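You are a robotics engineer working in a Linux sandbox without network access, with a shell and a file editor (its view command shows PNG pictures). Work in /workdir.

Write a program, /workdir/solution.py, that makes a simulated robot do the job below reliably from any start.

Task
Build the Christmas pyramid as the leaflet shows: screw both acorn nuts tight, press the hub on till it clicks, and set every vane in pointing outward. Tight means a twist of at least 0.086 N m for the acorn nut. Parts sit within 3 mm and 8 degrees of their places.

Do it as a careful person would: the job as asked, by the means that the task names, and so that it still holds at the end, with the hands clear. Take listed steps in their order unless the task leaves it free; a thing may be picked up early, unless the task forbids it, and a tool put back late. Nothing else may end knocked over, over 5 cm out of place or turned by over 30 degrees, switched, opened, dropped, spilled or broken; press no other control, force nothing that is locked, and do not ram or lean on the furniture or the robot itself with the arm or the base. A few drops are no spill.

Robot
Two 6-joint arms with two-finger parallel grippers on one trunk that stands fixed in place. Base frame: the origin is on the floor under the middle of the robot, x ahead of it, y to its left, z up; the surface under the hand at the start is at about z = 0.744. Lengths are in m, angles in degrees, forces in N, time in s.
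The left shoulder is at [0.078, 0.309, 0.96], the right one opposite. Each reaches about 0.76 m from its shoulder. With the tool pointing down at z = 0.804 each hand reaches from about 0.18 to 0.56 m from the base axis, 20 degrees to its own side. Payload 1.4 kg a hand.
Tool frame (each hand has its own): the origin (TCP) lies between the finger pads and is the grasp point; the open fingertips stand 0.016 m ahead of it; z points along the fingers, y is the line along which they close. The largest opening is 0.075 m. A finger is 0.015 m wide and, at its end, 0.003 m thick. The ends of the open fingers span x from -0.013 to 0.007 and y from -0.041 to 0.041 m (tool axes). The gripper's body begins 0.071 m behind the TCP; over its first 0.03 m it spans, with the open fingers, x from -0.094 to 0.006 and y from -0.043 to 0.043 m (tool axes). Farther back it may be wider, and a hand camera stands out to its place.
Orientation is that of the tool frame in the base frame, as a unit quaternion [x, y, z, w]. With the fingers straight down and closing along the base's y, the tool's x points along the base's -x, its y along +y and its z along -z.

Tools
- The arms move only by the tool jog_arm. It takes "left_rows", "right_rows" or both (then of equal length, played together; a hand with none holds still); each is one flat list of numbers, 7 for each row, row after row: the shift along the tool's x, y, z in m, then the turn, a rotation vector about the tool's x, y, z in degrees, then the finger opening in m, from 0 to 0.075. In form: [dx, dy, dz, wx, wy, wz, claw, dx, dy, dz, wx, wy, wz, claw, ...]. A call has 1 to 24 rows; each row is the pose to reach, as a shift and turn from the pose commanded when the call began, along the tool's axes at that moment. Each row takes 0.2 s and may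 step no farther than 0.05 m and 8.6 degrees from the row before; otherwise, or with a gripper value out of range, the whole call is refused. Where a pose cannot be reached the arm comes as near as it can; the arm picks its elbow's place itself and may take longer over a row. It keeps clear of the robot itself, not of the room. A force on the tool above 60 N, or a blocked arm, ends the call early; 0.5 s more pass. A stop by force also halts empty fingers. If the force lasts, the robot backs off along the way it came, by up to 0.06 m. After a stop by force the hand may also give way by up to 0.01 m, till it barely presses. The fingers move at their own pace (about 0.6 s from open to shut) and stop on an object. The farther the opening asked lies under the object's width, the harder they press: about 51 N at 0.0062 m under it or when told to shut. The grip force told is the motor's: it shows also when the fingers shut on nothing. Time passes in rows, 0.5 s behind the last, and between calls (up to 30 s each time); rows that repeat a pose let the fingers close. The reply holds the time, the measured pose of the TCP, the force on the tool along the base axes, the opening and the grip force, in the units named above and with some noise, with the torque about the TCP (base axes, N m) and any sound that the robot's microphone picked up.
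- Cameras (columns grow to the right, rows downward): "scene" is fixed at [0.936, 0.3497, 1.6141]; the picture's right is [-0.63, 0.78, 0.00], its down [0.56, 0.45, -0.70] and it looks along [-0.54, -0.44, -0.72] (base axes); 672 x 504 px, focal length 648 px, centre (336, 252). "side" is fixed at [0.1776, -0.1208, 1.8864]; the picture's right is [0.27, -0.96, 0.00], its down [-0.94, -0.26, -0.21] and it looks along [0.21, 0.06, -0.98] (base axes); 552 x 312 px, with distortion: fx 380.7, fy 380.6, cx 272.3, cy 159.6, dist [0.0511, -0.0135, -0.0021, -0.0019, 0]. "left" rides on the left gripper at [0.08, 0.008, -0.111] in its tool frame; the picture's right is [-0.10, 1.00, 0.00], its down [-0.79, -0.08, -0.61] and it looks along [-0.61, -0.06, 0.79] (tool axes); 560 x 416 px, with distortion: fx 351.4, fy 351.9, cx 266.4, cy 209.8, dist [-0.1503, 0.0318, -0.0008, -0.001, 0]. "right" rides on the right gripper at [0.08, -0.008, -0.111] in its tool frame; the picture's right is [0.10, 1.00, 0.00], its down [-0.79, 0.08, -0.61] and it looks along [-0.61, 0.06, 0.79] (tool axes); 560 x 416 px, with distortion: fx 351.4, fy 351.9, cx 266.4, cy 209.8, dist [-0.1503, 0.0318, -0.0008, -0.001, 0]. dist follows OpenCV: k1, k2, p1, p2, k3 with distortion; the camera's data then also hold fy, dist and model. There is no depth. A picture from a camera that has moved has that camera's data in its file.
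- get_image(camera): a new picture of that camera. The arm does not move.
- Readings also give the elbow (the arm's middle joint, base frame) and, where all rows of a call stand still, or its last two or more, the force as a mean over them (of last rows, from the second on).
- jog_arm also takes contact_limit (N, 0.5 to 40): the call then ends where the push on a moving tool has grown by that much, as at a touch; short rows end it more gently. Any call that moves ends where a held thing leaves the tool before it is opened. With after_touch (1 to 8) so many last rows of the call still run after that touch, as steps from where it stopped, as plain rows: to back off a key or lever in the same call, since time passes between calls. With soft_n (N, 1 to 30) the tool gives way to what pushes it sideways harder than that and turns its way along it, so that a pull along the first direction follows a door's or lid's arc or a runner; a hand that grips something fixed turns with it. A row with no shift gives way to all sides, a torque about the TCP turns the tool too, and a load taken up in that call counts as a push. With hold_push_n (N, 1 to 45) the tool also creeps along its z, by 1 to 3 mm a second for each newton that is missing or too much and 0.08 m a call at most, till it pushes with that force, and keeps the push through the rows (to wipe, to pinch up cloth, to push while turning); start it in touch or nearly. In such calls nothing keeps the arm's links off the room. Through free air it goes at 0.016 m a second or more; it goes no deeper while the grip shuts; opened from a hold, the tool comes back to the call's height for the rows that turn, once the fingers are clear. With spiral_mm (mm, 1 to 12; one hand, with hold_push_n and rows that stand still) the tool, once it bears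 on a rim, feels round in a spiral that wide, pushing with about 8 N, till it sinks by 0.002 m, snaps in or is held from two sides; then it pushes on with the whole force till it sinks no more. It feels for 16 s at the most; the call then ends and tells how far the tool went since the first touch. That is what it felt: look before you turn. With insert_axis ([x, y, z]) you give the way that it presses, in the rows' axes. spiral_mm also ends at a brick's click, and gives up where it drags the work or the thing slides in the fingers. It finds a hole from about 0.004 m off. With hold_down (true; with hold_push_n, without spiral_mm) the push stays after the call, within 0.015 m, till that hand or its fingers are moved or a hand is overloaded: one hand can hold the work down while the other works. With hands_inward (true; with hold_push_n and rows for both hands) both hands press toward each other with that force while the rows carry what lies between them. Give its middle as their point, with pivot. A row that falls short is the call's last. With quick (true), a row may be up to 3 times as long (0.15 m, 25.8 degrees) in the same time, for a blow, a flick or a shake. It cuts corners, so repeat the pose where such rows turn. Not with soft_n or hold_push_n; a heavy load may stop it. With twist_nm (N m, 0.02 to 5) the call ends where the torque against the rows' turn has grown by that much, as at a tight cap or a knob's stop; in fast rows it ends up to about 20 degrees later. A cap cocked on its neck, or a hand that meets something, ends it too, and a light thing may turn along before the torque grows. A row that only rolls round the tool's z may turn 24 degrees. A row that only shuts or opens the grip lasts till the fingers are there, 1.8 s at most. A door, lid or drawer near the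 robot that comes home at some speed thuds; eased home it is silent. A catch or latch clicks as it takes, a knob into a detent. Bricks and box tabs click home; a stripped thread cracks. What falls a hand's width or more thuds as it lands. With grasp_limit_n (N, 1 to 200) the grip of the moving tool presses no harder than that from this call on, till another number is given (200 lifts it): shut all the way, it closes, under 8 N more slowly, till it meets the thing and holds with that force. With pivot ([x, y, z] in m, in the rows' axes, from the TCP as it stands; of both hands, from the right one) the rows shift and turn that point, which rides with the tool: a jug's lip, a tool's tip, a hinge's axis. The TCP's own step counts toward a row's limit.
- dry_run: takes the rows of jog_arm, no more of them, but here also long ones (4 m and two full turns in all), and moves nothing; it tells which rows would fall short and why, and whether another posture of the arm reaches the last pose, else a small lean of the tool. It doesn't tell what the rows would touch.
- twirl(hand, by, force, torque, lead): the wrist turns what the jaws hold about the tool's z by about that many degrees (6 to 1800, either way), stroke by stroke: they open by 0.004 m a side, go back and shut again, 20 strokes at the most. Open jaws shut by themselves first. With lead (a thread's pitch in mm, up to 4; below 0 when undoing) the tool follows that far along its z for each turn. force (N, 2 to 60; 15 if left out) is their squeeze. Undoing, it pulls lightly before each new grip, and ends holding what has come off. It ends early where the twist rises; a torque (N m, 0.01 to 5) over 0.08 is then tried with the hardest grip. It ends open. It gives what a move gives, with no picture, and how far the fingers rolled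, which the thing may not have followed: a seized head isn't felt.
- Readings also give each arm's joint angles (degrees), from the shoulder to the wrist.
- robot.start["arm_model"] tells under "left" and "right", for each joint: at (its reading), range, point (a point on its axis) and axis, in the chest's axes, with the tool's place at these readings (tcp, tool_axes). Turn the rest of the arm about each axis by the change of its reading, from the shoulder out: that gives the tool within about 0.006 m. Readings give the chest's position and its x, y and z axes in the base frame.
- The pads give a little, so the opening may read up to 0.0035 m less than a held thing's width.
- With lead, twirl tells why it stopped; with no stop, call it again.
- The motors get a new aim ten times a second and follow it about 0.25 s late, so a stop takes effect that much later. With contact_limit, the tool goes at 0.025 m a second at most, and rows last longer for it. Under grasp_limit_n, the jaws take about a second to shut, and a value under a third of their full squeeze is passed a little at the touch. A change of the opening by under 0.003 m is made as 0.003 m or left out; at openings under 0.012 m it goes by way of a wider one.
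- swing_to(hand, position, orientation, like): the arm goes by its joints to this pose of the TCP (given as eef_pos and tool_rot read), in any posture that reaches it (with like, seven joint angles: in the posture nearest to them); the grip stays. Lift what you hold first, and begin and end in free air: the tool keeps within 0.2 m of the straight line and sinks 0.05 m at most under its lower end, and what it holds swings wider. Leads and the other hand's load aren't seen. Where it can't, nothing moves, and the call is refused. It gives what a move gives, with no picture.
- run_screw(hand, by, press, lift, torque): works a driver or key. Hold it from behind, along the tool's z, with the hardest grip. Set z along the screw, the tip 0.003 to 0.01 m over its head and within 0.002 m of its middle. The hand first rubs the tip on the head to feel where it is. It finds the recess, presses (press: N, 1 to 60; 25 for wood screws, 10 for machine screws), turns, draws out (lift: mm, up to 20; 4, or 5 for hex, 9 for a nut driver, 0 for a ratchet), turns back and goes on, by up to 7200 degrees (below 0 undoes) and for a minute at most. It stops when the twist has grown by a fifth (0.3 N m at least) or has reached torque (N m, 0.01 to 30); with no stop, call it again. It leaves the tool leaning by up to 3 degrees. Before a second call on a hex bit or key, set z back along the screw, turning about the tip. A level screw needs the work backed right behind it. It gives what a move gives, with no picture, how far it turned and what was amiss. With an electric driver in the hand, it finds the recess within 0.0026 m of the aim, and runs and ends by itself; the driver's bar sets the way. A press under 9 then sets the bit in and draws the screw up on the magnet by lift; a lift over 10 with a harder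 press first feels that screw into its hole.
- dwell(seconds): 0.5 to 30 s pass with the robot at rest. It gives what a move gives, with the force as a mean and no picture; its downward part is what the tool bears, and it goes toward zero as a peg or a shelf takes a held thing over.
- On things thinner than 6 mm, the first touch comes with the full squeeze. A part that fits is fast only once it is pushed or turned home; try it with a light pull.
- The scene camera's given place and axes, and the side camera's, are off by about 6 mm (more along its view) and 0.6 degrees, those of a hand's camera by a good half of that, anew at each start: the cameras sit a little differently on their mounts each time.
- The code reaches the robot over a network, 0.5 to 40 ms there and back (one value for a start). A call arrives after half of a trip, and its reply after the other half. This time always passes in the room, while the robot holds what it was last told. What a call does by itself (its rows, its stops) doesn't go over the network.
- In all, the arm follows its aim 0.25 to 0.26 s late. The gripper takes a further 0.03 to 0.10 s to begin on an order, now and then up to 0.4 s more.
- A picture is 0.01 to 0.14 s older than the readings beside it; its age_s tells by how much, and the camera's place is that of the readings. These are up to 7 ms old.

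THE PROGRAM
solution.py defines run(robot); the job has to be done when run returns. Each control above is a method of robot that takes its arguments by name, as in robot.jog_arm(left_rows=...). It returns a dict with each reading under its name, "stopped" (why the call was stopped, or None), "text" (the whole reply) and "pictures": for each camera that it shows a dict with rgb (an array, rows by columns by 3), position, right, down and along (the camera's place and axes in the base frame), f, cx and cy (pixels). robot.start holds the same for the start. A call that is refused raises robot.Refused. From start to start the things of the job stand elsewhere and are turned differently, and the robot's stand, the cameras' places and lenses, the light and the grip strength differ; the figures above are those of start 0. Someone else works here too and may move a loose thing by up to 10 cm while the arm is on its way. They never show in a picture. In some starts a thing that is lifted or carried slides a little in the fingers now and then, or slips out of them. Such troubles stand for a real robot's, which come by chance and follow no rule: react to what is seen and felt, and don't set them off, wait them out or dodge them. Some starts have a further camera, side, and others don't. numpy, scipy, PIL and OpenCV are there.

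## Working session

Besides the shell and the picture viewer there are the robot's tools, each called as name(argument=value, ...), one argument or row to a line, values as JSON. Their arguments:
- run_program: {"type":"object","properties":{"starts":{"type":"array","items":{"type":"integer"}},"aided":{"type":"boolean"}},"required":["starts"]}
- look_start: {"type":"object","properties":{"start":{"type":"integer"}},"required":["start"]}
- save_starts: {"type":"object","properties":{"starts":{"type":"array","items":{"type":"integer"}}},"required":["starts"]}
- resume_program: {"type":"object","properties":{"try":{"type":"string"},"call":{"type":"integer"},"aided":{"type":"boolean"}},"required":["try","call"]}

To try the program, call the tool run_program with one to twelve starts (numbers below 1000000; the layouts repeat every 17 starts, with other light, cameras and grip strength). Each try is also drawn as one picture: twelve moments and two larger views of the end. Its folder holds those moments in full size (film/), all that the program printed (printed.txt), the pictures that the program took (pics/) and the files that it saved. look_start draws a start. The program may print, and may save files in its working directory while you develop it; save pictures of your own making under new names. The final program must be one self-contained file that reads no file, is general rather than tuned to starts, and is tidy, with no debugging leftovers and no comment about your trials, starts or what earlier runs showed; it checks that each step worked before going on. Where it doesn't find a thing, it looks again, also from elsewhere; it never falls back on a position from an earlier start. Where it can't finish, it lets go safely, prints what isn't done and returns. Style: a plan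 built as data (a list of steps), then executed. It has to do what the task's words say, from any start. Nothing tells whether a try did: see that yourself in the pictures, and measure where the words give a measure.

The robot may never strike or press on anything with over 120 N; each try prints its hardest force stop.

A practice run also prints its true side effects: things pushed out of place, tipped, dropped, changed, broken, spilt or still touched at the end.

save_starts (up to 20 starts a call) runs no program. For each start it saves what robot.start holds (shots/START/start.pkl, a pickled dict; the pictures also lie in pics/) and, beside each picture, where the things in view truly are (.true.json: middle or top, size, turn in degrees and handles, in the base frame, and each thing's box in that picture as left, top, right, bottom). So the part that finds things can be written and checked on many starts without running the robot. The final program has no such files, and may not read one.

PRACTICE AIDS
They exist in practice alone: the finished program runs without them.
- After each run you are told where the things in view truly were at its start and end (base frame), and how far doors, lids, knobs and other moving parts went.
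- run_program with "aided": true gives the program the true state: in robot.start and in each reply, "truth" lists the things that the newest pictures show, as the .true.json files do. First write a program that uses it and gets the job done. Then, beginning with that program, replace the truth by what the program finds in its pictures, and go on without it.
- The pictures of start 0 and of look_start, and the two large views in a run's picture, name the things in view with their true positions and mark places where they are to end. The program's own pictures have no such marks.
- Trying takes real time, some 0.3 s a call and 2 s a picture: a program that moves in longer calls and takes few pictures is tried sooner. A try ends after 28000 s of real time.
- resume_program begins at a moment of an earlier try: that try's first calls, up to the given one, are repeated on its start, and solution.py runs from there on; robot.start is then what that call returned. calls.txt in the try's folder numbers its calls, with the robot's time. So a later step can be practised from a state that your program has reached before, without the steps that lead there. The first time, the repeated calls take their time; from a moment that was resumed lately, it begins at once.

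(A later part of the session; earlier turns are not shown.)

```bash
cd /workdir; cat src/85_handle.py
```

```text
# ---------------------------------------------------------------------------
# Taking parts up, setting them in and putting them down.
# ---------------------------------------------------------------------------

# A way to hold a part: the hand, the grip, and the tool's pose in the part's frame.
Hold = namedtuple("Hold", "hand grip tool")
HOVER, LIFT, SHOVE, SHUT = 12 * MM, 28 * MM, 25 * MM, 4 * MM


def any_turn(costs, turns):
    """Hold costs if the part may be turned about its axis in so many ways (0: in all)."""
    count = costs.shape[-2]
    return np.min([np.roll(costs, k, axis=-2) for k in range(0, count, count // turns if turns else 1)], axis=0)


def fingertips_at(point):
    """Tool poses, turned and leaning in many ways, that have the lowest corner of the shut fingers at a point."""
    leans = pose(rot(np.outer(np.arange(-49, 50, 7) * DEG, Y)) @ DOWN)
    turns = (spin(np.radians(np.arange(0, 360, 15)))[:, None] @ leans).reshape(-1, 4, 4)
    tips = np.where(turns[:, 2, :1] < 0, [FINGER[0, 1], 0, 15], [FINGER[0, 2], 0, 15]) * MM
    return shift(point) @ turns @ shift(-tips)


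class Handler:
    def __init__(self, bench, planner):
        self.bench, self.planner = bench, planner
        self.hold, self.origin, self.watchers = None, None, []

    # Choosing holds. Costs come by hand, pose, grip, yaw and lean.

    def costs(self, part, wheres, rise=LIFT, wanted=(True, True)):
        return np.array([self.planner.hold_costs(hand, part, wheres, rise, chosen)
                         for hand, chosen in zip(self.bench.hands, wanted)])

    def skewed(self, part):
        """The part's pose, and those that the pads may give it as they close."""
        centre, plugged = at(*part.kind.grips[0].point), part.name in HOLDERS and part.tilt < 10 * DEG
        skews = [tilted(skew) for skew in ((0, 0), *(() if plugged else part.kind.skews))]
        return part.pose @ centre @ skews @ inverse(centre)

    def lift(self, part):
        """How far a part is lifted as it is taken. Where room is short, as under the robot's shelf, less has to do."""
        return max(LIFT - 7 * self.planner.leeway, (part.kind.depth + 8) * MM * (part.name in HOLDERS))

    def start_costs(self, part, wanted=(True, True)):
        costs = self.costs(part, self.skewed(part), self.lift(part), wanted)
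        costs[:, 1:] += 0.8
        return costs + part.tried

    def seat_costs(self, part, wheres):
        """Costs of setting the part in, which are higher where the hand's camera does not see its foot."""
        feet = inverse(holds_on(part.kind)[0] @ self.bench.hands[0].eye)[..., :3, 3]
        costs = self.costs(part, wheres, part.kind.depth * MM + HOVER) + (angle_between(feet, Z) > 28 * DEG)
        return any_turn(costs, part.kind.turns)

    def cheapest(self, part, costs):
        """The hold with the least cost, and the number of its pose."""
        hand, where, grip, yaw, lean = np.unravel_index(np.argmin(costs), costs.shape)
        return Hold(self.bench.hands[hand], part.kind.grips[grip], holds_on(part.kind)[0][grip, yaw, lean]), where

    def free_spots(self, part):
        """Level places with room for a part: near it, between the arms and before each of them."""
        bench, reach = self.bench, part.shape.radius + 8 * MM
        places = apply(bench.kit.pose, grid((-0.16, 0.12), (-0.15, 0.54), 0.015)).reshape(-1, 3)
        places[:, 2] = bench.floor(places)
        rings = bench.floor(places[:, None] + reach * spin(np.arange(12) * np.pi / 6)[:, :3, 0])
        places = places[(np.ptp(rings, axis=1) < MM) & (places[:, 2] < bench.kit.position[2] + MM)]
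        crowd = np.vstack([apply(other.pose, other.dots) for other in bench.parts if other is not part]
                          + [apply(bench.kit.pose, np.array(RACK_PEGS + STAND_HOLES + BATTEN_ENDS) * MM)])
        room = norm((places[:, None] - crowd)[..., :2]).min(axis=1) - reach
        places, room, spots = places[room > 8 * MM], room[room > 8 * MM], []
        feet = [hand.arm.foot for hand in bench.hands]
        nearest = min(feet, key=lambda foot: norm(foot - part.position))
        anchors = [part.position, np.mean(feet, axis=0) + 0.2 * X, nearest + 0.42 * X]
        for anchor in anchors + [foot + 0.3 * X for foot in feet]:
            if len(places):
                spots.append(places[np.argmin(norm((places - anchor)[:, :2]) - 2 * np.minimum(room, 0.05))])
                apart = norm(places - spots[-1]) > 0.05
                places, room = places[apart], room[apart]
        return spots

    def resting_places(self, part):
        """Poses in which the part can be let go, and for each the number of the one in which it comes to rest."""
        bench, kind, yaws = self.bench, part.kind, spin(np.radians(np.arange(0, 360, 30)))
        wheres = [bench.kit.pose @ at(*place) for place in HOLDERS.get(part.name, ())]
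        wheres = [hole for hole in wheres if all(norm(other.position - hole[:3, 3]) > 20 * MM for other in bench.parts)]
        turns, tipped = [] if wheres else list(yaws if kind.turns else yaws[:1]), []
        if part.tilt > 10 * DEG:
            turns += [yaw @ tilted(rest) for rest in kind.rests[:kind.stops] for yaw in yaws]
            tipped = list(yaws @ tilted(kind.settle)) if kind.settle else []
        for x, y, _ in STAND_HOLES:
            nest = bench.kit.pose @ at(x, y, STAND_TOP + kind.patch.radius - 0.5)
            if all(norm(other.position - nest[:3, 3]) > 30 * MM for other in bench.parts):
                wheres += [nest @ yaw @ tilted((0, tilt)) @ inverse(at(*kind.patch.point))
                           for tilt in kind.nests for yaw in yaws]
        rests = list(range(len(wheres)))
        for spot in self.free_spots(part):
            rests += list(len(wheres) + np.r_[np.arange(len(turns)), np.arange(len(tipped)) * bool(kind.turns)])
            wheres += [bench.landed(part.shape, shift(spot) @ turn @ shift(-part.shape.centre))
                       for turn in turns + tipped]
        return np.array(wheres), rests

    def stopover(self, part, ends):
        """The hold and the pose to put the part down in that begin the best way to the seat, if there is one."""
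        wheres, rests = self.resting_places(part)
        if not rests:
            raise Trouble(f"there is no room to put the {part.name} down")
        kind, slants = part.kind, (wheres[:, None, None, None] @ holds_on(part.kind)[0])[..., 2, 1]
        steady = (np.abs(slants) < 0.01) | (part.name == "vane")
        unturned = self.costs(part, wheres, wanted=(steady, steady))
        there, onward = unturned if kind.turns == 1 else any_turn(unturned, 0), ends
        for _ in range(3):
            stops = there + 1.5 + (there + onward).min(axis=(0, 2, 3, 4), keepdims=True)[:, rests]
            onward = np.minimum(ends, stops.min(axis=1, keepdims=True))
        costs = self.start_costs(part).min(axis=1, keepdims=True) + stops
        if costs.min() == np.inf:
            return None, None
        hand, index, grip, yaw, lean = np.unravel_index(np.argmin(costs), costs.shape)
        turn = kind.yaws[np.argmin(unturned[hand, index, grip, :, lean])] - kind.yaws[yaw] if kind.turns > 1 else 0
        return self.cheapest(part, costs)[0], wheres[index] @ spin(turn * DEG)

    def shove(self, part):
        """Pushes a part that cannot be gripped where it lies a little way, to where there is more room."""
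        bench, planner, options = self.bench, self.planner, []
        dots, corners = apply(part.pose, part.dots), apply(part.pose, part.shape.corners) - part.middle
        others = [thing for thing in bench.things if thing is not part]
        for way in spin(np.arange(12) * np.pi / 6)[:, :3, 0]:
            if way @ bench.kit.pose[:3, 0] < 0 and apply(inverse(bench.kit.pose), part.middle)[0] < -140 * MM:
                continue
            track = dots + 3 * MM * Z + np.linspace(0.3, 1, 4)[:, None, None] * SHOVE * way
            onward = self.costs(part, [bench.landed(part.shape, shift(SHOVE * way) @ part.pose)]).min()
            if onward == np.inf or planner.gaps_to(others, track, 0.0).min() < 0:
                continue
            point = part.middle + way * (np.min(corners @ way) - 7 * MM)
            point[2] = max(point[2] - 3 * MM, bench.floor(point) + 3 * MM)
            tools, stroke = fingertips_at(point), shift((SHOVE + 3 * MM) * way)
            for hand in bench.hands:
                costs = planner.costs(hand, tools, SHUT)
                for stage in (shift(LIFT * Z), stroke):
                    costs[costs < np.inf] += planner.costs(hand, stage @ tools[costs < np.inf], SHUT, part)
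                options.append((onward + costs.min() / 3, hand, tools[np.argmin(costs)], stroke))
        cost, hand, tool, stroke = min(options, key=lambda option: option[0], default=[np.inf] * 4)
        part.sure = False
        if cost == np.inf:
            raise Cramped(f"the {part.name} cannot be taken where it lies")
        hand.opening = SHUT
        planner.go(hand, shift(LIFT * Z) @ tool)
        bench.look(hand)
        hand.glide(shift(LIFT * Z) @ tool, tool, stroke @ tool, shift(LIFT * Z) @ stroke @ tool, step=3 * MM)
        part.come_loose()
        part.local = stroke @ part.local

    # Gripping and letting go.

    def reach_for(self, part, hold):
        """Brings the open fingers before a part, and gives the view from there, as a list."""
        hold.hand.opening = hold.grip.opening * MM
        self.planner.go(hold.hand, part.pose @ hold.tool @ at(0, 0, -hold.grip.back))
        return [self.bench.look(hold.hand)]

    def close_on(self, part, hold, squeeze):
        hand, tool = hold.hand, part.pose @ hold.tool
        self.hold, self.origin, self.watchers = hold, part.pose, [hand]
        hand.glide(tool @ at(0, 0, -hold.grip.back), tool @ at(0, 0, -6), free=True)
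        hand.glide(tool, step=2 * MM)
        self.squeeze(part, squeeze)

    def squeeze(self, part, force, widest=np.inf):
        """Shuts the fingers. If they stop too wide, as on what the part lies on, they try again a little higher."""
        hand, grip, tool = self.hold.hand, self.hold.grip, self.hold.hand.pose
        least, most = np.minimum((grip.width - 1 + np.array([-1, 1]) * (2.2 + 0.06 * grip.width)) * MM, widest)
        for rise in (0, 3 * MM, 6 * MM):
            if rise:
                hand.jaws(grip.opening * MM)
                hand.glide(shift(rise * Z) @ tool, step=MM)
            hand.jaws((grip.width - part.kind.dent) * MM, force)
            if hand.width < most:
                break
        if hand.empty or not least < hand.width < most:
            if part.seat is None or part.kind.twist:
                part.come_loose()
            raise Trouble(f"the {part.name} is not between the fingers")

    def pick(self, part, hold, trust):
        """Lifts a loose part. The more trust there is in its place, the poorer its outline may match."""
        hand, before, cov = hold.hand, part.local, part.cov
        this_hold = np.all(holds_on(part.kind)[0] == hold.tool, axis=(-2, -1))
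        wanted = [(each is hand) & this_hold for each in self.bench.hands]
        skewed = self.skewed(part)[self.cheapest(part, self.start_costs(part, wanted))[1]]
        part.tried = part.tried + 1.5 * maximum_filter(np.array(wanted), (1, 9, 99, 3))[:, None]
        across, hold = hold.tool[:3, 1], hold._replace(tool=inverse(part.pose) @ skewed @ hold.tool)
        views = self.reach_for(part, hold)
        fit = self.bench.measure(part, views, cov + spread((2.5, 2.5, 0.3), (0.2, 0.2, 2 * bool(part.kind.folds))))
        if fit.count < 15:
            part.local = before
        elif fit.quality < 0.5 - trust:
            part.local, part.cov, part.sure = before, cov, False
            raise Trouble(f"the {part.name} is not where it was")
        self.close_on(part, hold, part.kind.squeeze)
        part.fix_to(hand.tool)
        hand.held, part.sure = part, False
        centre = apply(part.local, np.array(hold.grip.point) * MM)
        squared = pose(tilt_onto(part.local[:3, :3] @ across, Y), centre * [1, 0, 1])
        part.local = squared @ shift(-centre) @ part.local
        hand.glide(shift(self.lift(part) * Z) @ hand.pose)

    def let_go(self):
        (hand, grip, _), self.hold = self.hold, None
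        if hand.held is not None:
            hand.held.fix_to(None)
            hand.held = None
        hand.jaws(grip.opening * MM)
        hand.glide(hand.pose @ at(0, 0, -grip.back), step=6 * MM)
        self.bench.jolt()

    # Carrying and setting in.

    def carry(self, wheres, rise):
        """Brings the held part above the handiest of these poses. Gives that pose's number."""
        hand, grip, _ = self.hold
        part, count = hand.held, hand.held.kind.turns or 48
        wheres = np.array(wheres)[:, None] @ spin(2 * np.pi * np.arange(count) / count)
        tools = wheres.reshape(-1, 4, 4) @ inverse(part.local)
        above = shift(rise * Z) @ tools
        seated = self.planner.costs(hand, tools, grip.opening * MM, least=-2.5 * MM)
        costs = seated + 8 * tools[:, 2, 1] ** 2 + 0.3 * norm(difference(above, hand.pose)[:, 3:])
        for stage in (above, tools @ at(0, 0, -grip.back)):
            alive = costs < np.inf
            costs[alive] += self.planner.costs(hand, stage[alive], grip.opening * MM, least=-2.5 * MM)
        for turned in range(1, int(part.kind.twist / 360 * count) + 1):
            costs += np.minimum(np.roll(seated.reshape(-1, count), turned, axis=1).ravel(), 5) / 8
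        if costs.min() == np.inf:
            raise Cramped(f"the {part.name} cannot be set down as it is held")
        self.planner.go(hand, above[np.argmin(costs)])
        return np.argmin(costs) // count

    def watch(self, tool):
        """Has the other hand look on from the side, for a hand's own camera is a poor judge of distance."""
        hand, grip, _ = self.hold
        helper, self.watchers = hand.partner, [hand]
        vantage = self.planner.vantage(hand, np.array([tool, tool @ at(0, 0, -grip.back)]))
        if vantage is not None:
            helper.opening, self.watchers = OPEN, [helper, hand]
            with contextlib.suppress(Trouble):
                self.planner.travel(helper, vantage)

    def work_alone(self):
        self.watchers = [self.hold.hand]
        self.planner.park(self.hold.hand.partner)

    def sight(self, host):
        """Finds where the host is, and how the held part sits in the fingers, where it may have slid."""
        part, views, found = self.hold.hand.held, self.bench.looks(self.watchers), []
        before, carried = part.local, lever(part.local[:3, 3] - PAD)
        if part.kind.turns > 1:
            # From so far off, a tenon tells less of its turn than is known already.
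            about = np.r_[0, 0, 0, part.local[:3, 2]]
            carried = (np.eye(6) - np.outer(about, about)) @ carried
        self.bench.follow(host, views)
        for cov, tries in ((spread((1.5, 0.5, 1.5), (1.5, 3, 1)), 40), (spread((5, 0.8, 5), (3, 14, 4)), 200)):
            part.local = before
            fit = self.bench.measure(part, views, carried @ cov @ carried.T, tries)
            found.append((fit.evidence - 0.03 * len(found) * fit.count, part.local))
        _, part.local = max(found + [(0, before)], key=lambda entry: entry[0])

    def poise(self, tool):
        """Comes down to a pose, again and again, till the held part is well in line."""
        hand = self.hold.hand
        for attempt in range(7):
            hand.glide(shift(4 * MM * Z) @ tool, tool, step=2 * MM, free=True)
            miss = hand.held.position - (tool @ hand.held.local)[:3, 3]
            if norm(miss[:2]) < (0.5 + 0.1 * attempt) * MM:
                break

    def lower(self, tool, twists):
        """Lowers the held part bit by bit. Tells whether it got down.

        Where it catches, the hand feels round, and then again after each of these twists about the part's axis.
        """
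        hand, part, depth = self.hold.hand, self.hold.hand.held, self.hold.hand.held.kind.depth
        heights = np.linspace(depth - 4.5, -2, int(depth / 6) + 1) if depth > 8 else [-2]
        home, circle = tool @ part.local, np.vstack([spin(np.arange(9) * np.pi / 4)[:, :3, 0], np.zeros(3)])
        self.bench.jolt()
        for height in np.array(heights) * MM:
            feels = [(1.2 * MM, 0), (2.4 * MM, 0)] + [(1.2 * MM, twist) for twist in twists]
            hand.glide(shift(height * Z) @ tool, step=1.5 * MM)
            while hand.pose[2, 3] - tool[2, 3] > max(height, 0) + 2.5 * MM:
                if not feels:
                    return False
                radius, twist = feels.pop(0)
                part.local = part.local @ spin(twist)
                tool = home @ inverse(part.local)
                hand.glide(*shift(radius * circle + height * Z) @ tool, step=1.5 * MM)
        hand.press(-part.kind.push * Z)
        return True

    def lift_off(self, seat, place):
        """Lifts the held part for another try. Tells whether it came: a nut stays if the thread has caught it."""
        hand, down = self.hold.hand, self.hold.hand.joints
        hand.glide(pose(hand.pose[:3, :3], place), step=3 * MM)
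        if hand.held.kind.twist:
            self.sight(seat.parent)
            if hand.held.position[2] - seat.position[2] < 7 * MM:
                hand.follow(np.linspace(hand.joints, down, 6)[1:])
                self.sight(seat.parent)
                return False
        return True

    def insert(self, seats):
        """Sets the held part into one of these seats, and keeps hold of it."""
        hand, part, kind = self.hold.hand, self.hold.hand.held, self.hold.hand.held.kind
        rise, seat, misses = kind.depth * MM + HOVER, None, 0
        for _ in range(8):
            if seat is None:
                seat = seats[self.carry([seat.pose for seat in seats], rise)]
                self.watch(part.home(seat) @ inverse(part.local))
            self.sight(seat.parent)
            tool = part.home(seat) @ inverse(part.local)
            way = difference(shift(rise * Z) @ tool, hand.pose)
            room = hand.line(shift(rise * Z) @ tool, tool, 4 * MM)[1].min()
            if norm(way[:3] * [1, 1, 0.5]) > 8 * MM or norm(way[3:]) > 10 * DEG or room < 2 * DEG:
                seat = None
                continue
            # A tenon that misses may be turned: each try sweeps on from the last but one, left and right by turns.
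            sweep = (-1) ** misses * 15 * DEG if kind.turns > 1 and misses else 0
            tool = shift(RANDOM.normal(size=3) * [1, 1, 0] * min(0.2 * misses, 1) * MM) @ tool
            self.poise(shift((kind.depth + 4.5) * MM * Z) @ tool)
            if self.lower(tool, [sweep / 3] * 3 if sweep else []) or misses > 2 or kind.twist:
                self.sight(seat.parent)
                if part.sits_in(seat, min(0.5 + 0.1 * misses, 0.8) * min(kind.depth, 8)):
                    return seat
            if "other arm" in hand.reply["text"]:
                self.work_alone()
            if not self.lift_off(seat, tool[:3, 3] + rise * Z):
                return seat
            if sweep:
                part.local, seat = part.local @ spin(-misses * sweep), None
            misses += 1
        raise Trouble(f"the {part.name} does not go in")

    def put_down(self, where):
        hand, part, kit = self.hold.hand, self.hold.hand.held, self.bench.kit
        place = Node(inverse(kit.pose) @ where, parent=kit)
        if part.name in HOLDERS and where[2, 2] > 0.99:
            self.insert([place])
            part.sure = True
        else:
            self.carry([where], LIFT)
            self.watchers = [hand]
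            self.sight(kit)
            tool = part.home(place) @ inverse(part.local)
            hand.glide(shift(16 * MM * Z) @ tool, shift(-MM * Z) @ tool, step=2.5 * MM)
        self.let_go()
        part.local, part.cov = part.home(place), spread(1, 1)

    def give_back(self):
        """Frees the fingers. What they hold goes back where it came from: by sight, or else the way it came."""
        if self.hold and self.hold.hand.held:
            with contextlib.suppress(Trouble):
                self.put_down(self.origin)
        if self.hold and self.hold.hand.held:
            tool = self.origin @ self.hold.tool
            self.planner.go(self.hold.hand, shift(LIFT * Z) @ tool)
            self.hold.hand.glide(shift(2 * MM * Z) @ tool, step=2.5 * MM)
        if self.hold:
            self.let_go()

    def wind(self, angle, torque):
        """Turns the held part on its seat, as far toward this angle as the hand is free."""
        hand, grip, _ = self.hold
        self.work_alone()
        tools = swung(hand.pose, hand.held.position, np.linspace(0, angle, int(abs(angle) / (5 * DEG)) + 2)[1:])
        free = np.maximum.accumulate(self.planner.costs(hand, tools, grip.opening * MM, least=-2.5 * MM)) < np.inf
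        if free.any():
            hand.follow(hand.solve(tools[free])[0], twist_nm=torque)
```

```bash
cd /workdir; cat src/90_job.py
```

```text
# ---------------------------------------------------------------------------
# The job: the leaflet as a list of steps, and how each kind of step is done.
# ---------------------------------------------------------------------------

# A step: what is done, to which kind of part, and the part that takes it with the seats it has for it.
Step = namedtuple("Step", "action name host seats", defaults=(None, ()))


def make_plan():
    recesses = [at(side * RECESS_SPAN, 0, DISC_TOP - RECESS_DEPTH) for side in (-1, 1)]
    sockets = [spin(k * np.pi / 3) @ at(SOCKET_SPAN, 0, HUB_TOP - PEG) for k in range(6)]
    return [
        Step("set in", "carousel", "base", [at(0, 0, WASHER_TOP)]),
        Step("set in", "spruce", "carousel", recesses),
        Step("set in", "angel", "carousel", recesses),
        *[Step("set in", "tea light", "base", [at(x, y, BASE_TOP - CUP_DEPTH)]) for x, y in CUPS],
        *[Step("set in", "pillar", "base", [at(0, side * PILLAR_SPAN, BASE_TOP - TENON)]) for side in (-1, 1)],
        Step("check", "pyramid"),
        Step("set in", "beam", "base", [at(0, 0, BEAM_SEAT) @ spin(turn) for turn in (0, np.pi)]),
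        *[Step("set in", "nut", "pillar", [at(0, 0, NUT_SEAT + THREAD_LENGTH)]), Step("screw tight", "nut")] * 2,
        Step("set in", "hub", "carousel", [at(0, 0, SPINDLE_TOP - HUB_BORE)]),
        Step("press home", "hub"),
        *[Step("set in", "vane", "hub", sockets)] * 6,
        Step("check", "pyramid"),
    ]


class Job:
    ATTEMPTS = 15
    EASY, HARD = 4.0, 5.0
    ANGLES = np.radians(np.arange(-180, 180, 30))
    RUNNING_TORQUE, SNUG_READING, TIGHT_READING = 0.05, 0.085, 0.165
    OVER_BEAM = 5 * MM  # how far the open fingers rise as they turn back round a nut

    def __init__(self, robot, plan):
        self.plan, self.results = plan, {}
        self.bench = Bench(robot)
        self.planner = Planner(self.bench)
        self.finder = Finder(self.bench, self.planner)
        self.handler = Handler(self.bench, self.planner)

    def undone(self):
        """The numbers of the steps that are not done, or whose parts have come loose since."""
        return [number for number in range(len(self.plan))
                if number not in self.results or not all(part.seat for part in self.results[number])]

    def carry_out(self):
        """Works through the plan. Each action gives the parts that it has seen to, or raises Trouble."""
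        actions = {"set in": self.set_in, "screw tight": self.screw_tight, "press home": self.press_home,
                   "check": self.check}
        attempts, cramps = Counter(), Counter()
        while self.undone() and attempts[self.undone()[0]] < self.ATTEMPTS:
            number = self.undone()[0]
            step = self.plan[number]
            self.planner.leeway = np.clip(cramps[number] - 1, 0, 3) * MM
            try:
                self.handler.give_back()
                self.results[number] = actions[step.action](step, attempts[number])
            except Trouble as trouble:
                print(f"{step.action} {step.name}: {trouble}")
                cramps[number] += isinstance(trouble, Cramped)
            attempts[number] += 1

    def withdraw(self):
        """Lets go of everything and takes the hands clear."""
        bench = self.bench
        with contextlib.suppress(Trouble, bench.robot.Refused):
            self.handler.give_back()
        for hand in 2 * sorted(bench.hands, key=lambda each: -norm(each.pose[:3, 3] - bench.base.position)):
            with contextlib.suppress(Trouble, bench.robot.Refused):
                self.planner.park(hand)

    def check(self, step, attempt):
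        """Looks the pyramid over from both sides, for parts that have been knocked out of their seats."""
        bench, views = self.bench, []
        parts = [part for part in bench.parts if part.seat and part.name in ("spruce", "angel", "tea light", "vane")]
        middle = np.mean([part.middle for part in parts], axis=0)
        for hand in bench.hands:
            views += self.finder.view_of(middle, 0.36, 35, 0, [hand])
        for name in ROTOR:
            for host in bench.built(name):
                bench.follow(host, views)
        for part in parts:
            if not bench.still_there(part, views, 0.42):
                part.come_loose()
                raise Trouble(f"a {part.name} is not seen in its seat")
        return parts

    def take_stock(self, name, seats):
        """Makes sure of every loose part whose place is in doubt, and that one of this kind is at hand."""
        bench = self.bench
        for _ in range(12):
            doubtful = [part for part in bench.parts if not (part.sure or part.seat)]
            if not doubtful:
                break
            views = self.finder.inspect(doubtful[0])
            if bench.missing(doubtful[0].name):
                self.finder.search(views, doubtful[0].middle)
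        if not bench.loose(name):
            self.finder.search([])
        for seat in seats:
            if not bench.loose(name):
                bench.parts.append(Part(name, seat.pose))
                self.finder.inspect(bench.parts[-1])
        if not bench.loose(name):
            raise Trouble(f"no {name} is to be seen")

    # Setting a part in.

    def free_seats(self, step):
        seats = [Node(local, parent=host) for host in self.bench.built(step.host) for local in step.seats]
        taken = [part.seat.position for part in self.bench.parts if part.seat]
        return [seat for seat in seats if all(norm(seat.position - other) > 9 * MM for other in taken)]

    def set_in(self, step, attempt):
        bench, handler, seats = self.bench, self.handler, self.free_seats(step)
        for _ in range(7):
            self.take_stock(step.name, seats)
            for part, seat in itertools.product(bench.loose(step.name), seats):
                if part.sits_in(seat, 1.5):
                    if part.kind.twist:
                        seat.local = at(0, 0, -THREAD_LENGTH / 2) @ seat.local
                    part.build_in(seat)
                    return [part]
            part = self.take(step.name, seats, min(0.1 * attempt, 0.3))
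            if part:
                break
        else:
            raise Cramped(f"the {step.name} cannot be brought to its seat")
        seat = handler.insert(seats)
        if part.kind.twist:
            with contextlib.suppress(Trouble):
                handler.wind(-part.kind.twist * DEG, 2 * self.RUNNING_TORQUE)
        handler.let_go()
        part.build_in(seat)
        views = bench.looks(handler.watchers)
        bench.follow(seat.parent, views)
        if not bench.still_there(part, views, 0.48):
            part.come_loose()
            raise Trouble(f"the {part.name} is not seen in its seat")
        return [part]

    def take(self, name, seats, trust):
        """Picks up a part in a hold that serves a seat. Failing that, makes one move toward such a hold."""
        handler, host, starts = self.handler, seats[0].parent, []
        parts = sorted(self.bench.loose(name), key=lambda part: norm(part.position[:2]))
        parts = [part for part in parts if any(part.is_over(seat) for seat in seats)][:1] or parts
        if host.name in ROTOR and any(parts[0].is_over(seat) for seat in seats):
            parts[0].fix_to(host)
        ends = handler.seat_costs(parts[0], [seat.pose for seat in seats]).min(axis=1, keepdims=True)
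        for part in parts:
            starts.append(handler.start_costs(part).min(axis=1, keepdims=True))
            if (starts[-1] + ends).min() < self.EASY:
                break
        starts = np.concatenate(starts, axis=1)
        cost, (hold, index) = (starts + ends).min(), handler.cheapest(parts[0], starts + ends)
        if cost > self.HARD and host.name in ROTOR:
            ends = np.hstack([handler.seat_costs(parts[0], [seats[0].pose]) for _ in self.rotor_at(self.ANGLES)])
            turn, easier = self.handiest_turn(parts[0], seats, starts.min(axis=1, keepdims=True) + ends)
            if easier < (starts.min() if parts[0].parent is host else cost) - 1:
                return self.turn_rotor(turn, host)
        if cost < np.inf:
            handler.pick(parts[index], hold, trust)
            return parts[index]
        if ends.min() == np.inf:
            raise Cramped(f"no hand reaches the seat of the {name}")
        part = parts[handler.cheapest(parts[0], starts)[1]]
        hold, where = handler.stopover(part, ends.min(axis=1, keepdims=True))
        if hold is None:
            return handler.shove(part)
        handler.pick(part, hold, trust)
        return handler.put_down(where)

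    def rotor_at(self, angles):
        """Pictures the carousel, with all that rides on it, turned by each of these angles."""
        carousel = self.bench.built("carousel")[0]
        before = carousel.local
        for angle in angles:
            carousel.local = before @ spin(angle)
            yield angle
        carousel.local = before

    def handiest_turn(self, part, seats, costs):
        """The turn of the carousel that best offers a seat, or a part that has lodged on it, and the cost then.

        The hold costs given are those for the first seat at each of the angles.
        """
        if part.parent is seats[0].parent:
            turns, costs = self.ANGLES, [self.handler.start_costs(part).min() for _ in self.rotor_at(self.ANGLES)]
        else:
            bearings = np.array([heading(seat.local[:3, 3]) for seat in seats])
            turns = np.array([min(wrapped(angle + bearings[0] - bearings), key=abs) for angle in self.ANGLES])
            costs = costs.min(axis=(0, 2, 3, 4))
        return min(zip(turns, costs + 0.3 * np.abs(turns)), key=lambda option: option[1])

    def turn_rotor(self, angle, host):
        """Turns the carousel by this angle, or a good share of it, holding any part that rides on it."""
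        handler, carousel = self.handler, self.bench.built("carousel")[0]
        for turn in (angle, angle / 2, angle / 4):
            options = []
            for part in [part for part in self.bench.parts if part.seat and part.rides_on(host)]:
                costs, samples = np.zeros(2), np.linspace(0, turn, int(abs(turn) / (35 * DEG)) + 2)
                for _ in self.rotor_at(samples):
                    costs = np.maximum(handler.costs(part, [part.pose], 0, costs < np.inf).T, costs.T).T
                options.append((part, costs + 1.5 * (part is not host)))
            part, costs = min(options, key=lambda option: option[1].min())
            if costs.min() < np.inf:
                break
        else:
            raise Cramped("the carousel cannot be turned")
        hold = handler.cheapest(part, costs)[0]
        self.bench.follow(host, handler.reach_for(part, hold))
        handler.close_on(part, hold, 15)
        angles = turn * np.sin(np.linspace(0, np.pi / 2, int(abs(turn) / (4 * DEG)) + 4)[1:]) ** 2
        # Keeping the height of the grip, and a light push, so as not to draw the part out of its seat.
        level = shift((hold.hand.pose - part.pose @ hold.tool)[2, 3] * Z)
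        hold.hand.glide(*[level @ part.pose @ hold.tool for _ in self.rotor_at(angles)], step=15 * MM, push=1.5)
        hold.hand.press(-3 * Z)
        carousel.local = carousel.local @ spin(turn)
        handler.let_go()
        self.bench.follow(host, [self.bench.look(hold.hand)])

    # Screwing a nut down.

    def turning_hold(self, nut):
        """A hold with the fingertips clear of the beam, from which the hand can turn far clockwise, and how far."""
        costs = self.handler.costs(nut, [nut.pose], self.OVER_BEAM)
        worst = np.maximum.accumulate(np.concatenate([np.roll(costs, k, axis=3) for k in range(14)], axis=1), axis=1)
        spans = np.radians(nut.kind.yaws[:14])
        worst += 12 / np.maximum(spans, 1e-3)[:, None, None, None]
        if worst.min() > 100:
            raise Cramped("no hand can turn the nut")
        hold, index = self.handler.cheapest(nut, worst)
        lowest = np.min(apply(hold.tool, FINGER_BALLS[:, :3])[:, 2] - FINGER_BALLS[:, 3])
        return hold._replace(tool=shift(np.clip(4 * MM - lowest, 0, 3 * MM) * Z) @ hold.tool), spans[index]

    def screw_tight(self, step, attempt):
        """Runs the nut down in quick strokes with a light grip. Once it resists, turns on slowly with a hard one.

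        Fingers that catch on the beam meet resistance too. So the jaws must read the nut's own width, and the nut
        must prove tight in two grips running, or in more as long as it seems not to have come all the way down.
        """
        bench, handler = self.bench, self.handler
        nut = min(bench.built(step.name), key=lambda part: part.fast)
        hold, span = self.turning_hold(nut)
        hand, torque, resists, proofs, turns = hold.hand, self.RUNNING_TORQUE, False, 0, []

        def postures(start, end, step, rise=0):
            angles = np.linspace(start, end, int(abs(end - start) / (step * DEG)) + 2)[0 if rise else 1:]
            return hand.solve(shift(rise * Z) @ nut.pose @ spin(-angles) @ hold.tool)[0]

        def turned():
            return wrapped(-heading((inverse(nut.pose) @ hand.pose @ inverse(hold.tool))[:3, 0]) - span / 2) + span / 2

        bench.follow(nut, handler.reach_for(nut, hold))
        handler.close_on(nut, hold, 280 * torque)
        widest = hand.width + 0.7 * MM
        for stroke in range(int(14 * 2 * np.pi / span)):
            if resists:
                reading = self.twist(hand, postures(0, min(span, 40 * DEG), 2))
                proofs = proofs + 1 if reading > self.TIGHT_READING else 0
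                if proofs >= 2 + 2 * int(nut.local[2, 3] / MM - NUT_SEAT):
                    break
                resists, torque = reading > self.SNUG_READING, min(torque + 0.015, 0.1)
            else:
                resists = not hand.follow(postures(0, span, 8), push=60 * torque, twist_nm=torque)
            hand.jaws(hold.grip.width * MM + 12 * MM)
            hand.anchor()
            turns.append(turned() / (2 * np.pi))
            nut.local[2, 3] = max(nut.local[2, 3] - THREAD_PITCH * MM * turns[-1], NUT_SEAT * MM)
            nut.seat.local = shift(nut.local[2, 3] * Z)
            hand.follow(postures(turned(), 0, 8, self.OVER_BEAM))
            if stroke % 3 == 0 or resists:
                bench.jolt()
                bench.follow(nut, [bench.look(hand)])
            if norm(difference(hand.pose, nut.pose @ hold.tool)[:2]) > 12 * MM:
                raise Trouble("the base has slid")
            hand.settle(nut.pose @ hold.tool)
            handler.squeeze(nut, 35 if resists else 280 * torque, widest)
        else:
            raise Trouble("the nut does not get tight")
        print(f"The nut resists {reading:.2f} N m after {sum(turns):.1f} turns.")
        # Tightening may draw the pillar up out of its socket.
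        for force in (14, 0):
            hand.press(-force * Z)
        handler.let_go()
        nut.fast = True
        return [nut]

    def twist(self, hand, postures):
        """Turns on through these postures, or till the nut is tight. Gives the torque that was read last.

        The longer the nut resists, the harder the hand bears down on it, so that the loose base does not turn along.
        """
        readings = [0.0, 0.0]
        for joints in postures:
            hand.follow([joints], push=min(4 + sum(reading > self.SNUG_READING for reading in readings), 16))
            readings.append(hand.torque[2])
            if np.mean(readings[-3:]) > self.TIGHT_READING:
                break
        hand.follow([hand.joints])
        return np.mean(readings[-3:])

    # Pressing the hub on.

    def press_home(self, step, attempt):
        hub = self.bench.built(step.name)[0]
        if not any(hand.clicked for hand in self.bench.hands):
            self.press_on(hub)
        hub.local, hub.seat.local = (at(0, 0, -CLICK_TRAVEL) @ local for local in (hub.local, hub.seat.local))
        return [hub]

    def press_on(self, hub):
        """Presses on the middle of the hub with the fingertips, harder and harder, till it is heard to catch."""
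        bench, options, tools = self.bench, [], fingertips_at(apply(hub.pose, HUB_TOP * MM * Z))
        for hand in bench.hands:
            costs = sum(self.planner.costs(hand, shift(up * Z) @ tools, SHUT, hub) for up in (0, LIFT)) / 2
            for k in np.argsort(costs)[:min(np.sum(costs < np.inf), 80)]:
                give = norm(hand.strain(hand.solve(tools[k])[0], -40 * Z)[3:])
                options.append((costs[k] + give / (5 * DEG), k, hand))
        if not options:
            raise Cramped("no hand reaches the hub")
        _, k, hand = min(options, key=lambda option: option[0])
        hand.opening = SHUT
        self.planner.go(hand, shift(LIFT * Z) @ tools[k])
        bench.follow(hub, [bench.look(hand)])
        top = apply(hub.pose, HUB_TOP * MM * Z)
        tool = fingertips_at(top)[k]
        hand.glide(shift(15 * MM * Z) @ tool, shift(-2 * MM * Z) @ tool, step=2 * MM)
        for force in (8, 14, 20, 25, 30, 35, 40, 44, 48):
            hand.press(-force * Z, np.cross(top - apply(tool, PAD), -force * Z), rows=1)
            # The arm gives under the load. A longer way than that means that the fingertips are sliding off.
            way = (hand.pose - tool)[:3, 3] / MM
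            if hand.clicked or norm(way[:2]) > 14 or -way[2] > 10 + 0.4 * force:
                break
        for force in (8, 0):
            hand.press(-force * Z, rows=1)
        hand.glide(shift(LIFT * Z) @ hand.pose)
        bench.jolt()
        views = [bench.look(hand)]
        bench.follow(hub, views)
        if not hand.clicked:
            if not bench.still_there(hub, views, 0.42):
                hub.come_loose()
            raise Trouble("the hub was not heard to click")


def run(robot):
    job = Job(robot, make_plan())
    try:
        job.finder.survey()
        job.carry_out()
    except (Trouble, robot.Refused) as trouble:
        print(f"Stopped: {trouble}.")
    job.withdraw()
    undone = [f"{job.plan[number].action} {job.plan[number].name}" for number in job.undone()]
    print("Not done: " + ", ".join(undone) if undone else "The pyramid is built.")
```

View /workdir/runs/067_start226/film.png

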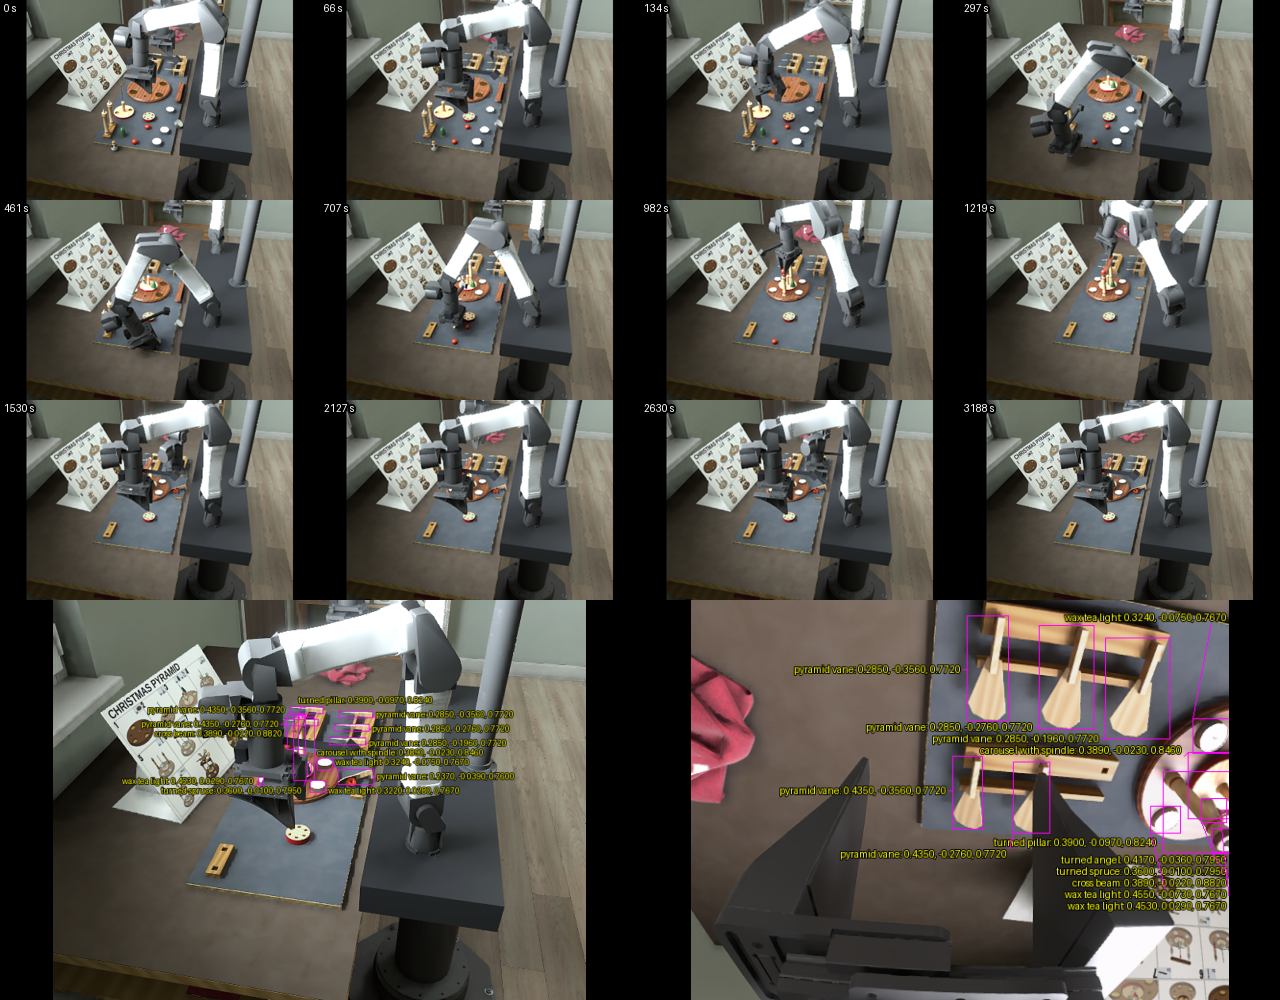

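```bash
cd /workdir; wc -l runs/067_start226/calls.txt; grep -n "twist_nm" runs/067_start226/calls.txt | cut -c1-200 | awk 'NR%3==0' | head -60; head -5 runs/067_start226/calls.txt | cut -c1-300
```

```text
1177 runs/067_start226/calls.txt
1 2.6 s swing_to
2 5.7 s jog_arm
3 6.5 s swing_to
4 10.4 s jog_arm
5 10.4 s get_image
```

```bash
cd /workdir; ls runs/067_start226/pics | grep png | awk 'NR%12==0' | tr '\n' ' '; echo; cat runs/067_start226/pics/$(ls runs/067_start226/pics | grep json | sed -n 100p); echo; awk '$2>1100 && $2<1560' runs/067_start226/calls.txt | awk '{printf "%s:%s:%s ", $1,$2,substr($4,1,3)}'; echo; grep -c get_image runs/067_start226/calls.txt; awk '$4=="get_image"{n++; if($2>1100 && $2<1560) printf "%d@%s ", n, $2}' runs/067_start226/calls.txt
```

```text
027_left.png 081_right.png 1014_right.png 1042_right.png 1069_left.png 1094_right.png 1121_left.png 1149_right.png 1176_left.png 1201_right.png 1228_right.png 131_right.png 189_left.png 236_right.png 275_left.png 330_left.png 386_left.png 438_left.png 566_left.png 631_right.png 667_right.png 696_left.png 728_right.png 758_left.png 792_left.png 820_right.png 847_left.png 875_right.png 904_right.png 931_left.png 958_right.png 985_left.png 
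{"position": [0.2149, 0.2851, 1.0404], "right": [0.7701, 0.6359, -0.0502], "down": [0.5635, -0.6413, 0.5209], "along": [0.299, -0.4294, -0.8521], "f": 351.4, "cx": 266.4, "cy": 209.8, "fy": 351.9, "dist": [-0.1503, 0.0318, -0.0008, -0.001, 0], "model": "radial", "age_s": 0.035}
479:1107.1:jog 480:1107.8:jog 481:1109.0:jog 482:1114.3:jog 483:1115.2:jog 484:1116.5:jog 485:1118.5:jog 486:1126.7:jog 487:1127.5:jog 488:1128.7:jog 489:1134.0:jog 490:1134.9:jog 491:1134.9:get 492:1136.3:jog 493:1138.2:jog 494:1146.9:jog 495:1148.0:jog 496:1148.8:swi 497:1153.9:jog 498:1153.9:get 499:1155.3:jog 500:1157.2:jog 501:1158.0:jog 502:1158.8:jog 503:1159.6:jog 504:1160.3:jog 505:1161.0:jog 506:1161.8:jog 507:1162.5:jog 508:1163.2:jog 509:1163.9:jog 510:1164.7:jog 511:1165.8:jog 512:1166.9:jog 513:1166.9:get 514:1168.2:jog 515:1170.2:jog 516:1170.9:jog 517:1171.6:jog 518:1172.3:jog 519:1173.1:jog 520:1174.6:jog 521:1176.1:jog 522:1177.2:jog 523:1179.0:jog 524:1185.3:jog 525:1186.0:jog 526:1186.0:get 527:1188.3:jog 528:1189.6:jog 529:1191.5:jog 530:1193.7:jog 531:1199.1:jog 532:1203.8:jog 533:1204.5:swi 534:1209.5:jog 535:1209.5:get 536:1209.7:get 537:1213.2:jog 538:1214.0:swi 539:1216.9:jog 540:1218.9:jog 541:1220.5:jog 542:1220.5:get 543:1220.8:get 544:1228.4:jog 545:1232.8:jog 546:1234.0:jog 547:1235.5:jog 548:1235.5:get 549:1241.9:jog 550:1244.8:jog 551:1250.2:jog 552:1252.1:jog 553:1252.1:get 554:1254.5:jog 555:1255.9:jog 556:1257.8:jog 557:1267.2:jog 558:1268.1:jog 559:1269.2:jog 560:1274.5:jog 561:1275.7:jog 562:1275.7:get 563:1276.9:jog 564:1278.9:jog 565:1280.0:jog 566:1281.7:jog 567:1287.1:jog 568:1289.4:jog 569:1289.4:get 570:1294.3:jog 571:1294.3:get 572:1318.6:jog 573:1319.3:jog 574:1319.3:get 575:1324.7:jog 576:1324.8:get 577:1348.2:jog 578:1348.2:get 579:1353.7:jog 580:1353.7:get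 581:1377.1:jog 582:1377.2:get 583:1382.6:jog 584:1382.6:get 585:1407.3:jog 586:1407.3:get 587:1412.8:jog 588:1412.8:get 589:1432.0:jog 590:1432.0:get 591:1434.4:jog 592:1435.2:swi 593:1438.0:jog 594:1439.9:jog 595:1441.3:jog 596:1445.4:jog 597:1451.0:jog 598:1454.3:jog 599:1454.3:get 600:1457.5:jog 601:1458.6:jog 602:1460.4:jog 603:1464.7:jog 604:1464.8:get 605:1470.0:jog 606:1470.0:get 607:1485.3:jog 608:1485.3:get 609:1490.5:jog 610:1490.5:get 611:1502.4:jog 612:1502.4:get 613:1505.5:jog 614:1505.5:get 615:1509.2:jog 616:1509.2:get 617:1512.3:jog 618:1512.3:get 619:1515.3:jog 620:1515.3:get 621:1523.2:jog 622:1525.1:jog 623:1525.1:get 624:1530.4:jog 625:1530.4:get 626:1543.9:jog 627:1546.4:jog 628:1548.5:jog 629:1548.5:get 630:1551.4:jog 631:1551.4:get 632:1556.7:jog 633:1556.7:get 
385
113@1134.9 114@1153.9 115@1166.9 116@1186.0 117@1209.5 118@1209.7 119@1220.5 120@1220.8 121@1235.5 122@1252.1 123@1275.7 124@1289.4 125@1294.3 126@1319.3 127@1324.8 128@1348.2 129@1353.7 130@1377.2 131@1382.6 132@1407.3 133@1412.8 134@1432.0 135@1454.3 136@1464.8 137@1470.0 138@1485.3 139@1490.5 140@1502.4 141@1505.5 142@1509.2 143@1512.3 144@1515.3 145@1525.1 146@1530.4 147@1548.5 148@1551.4 149@1556.7 
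```

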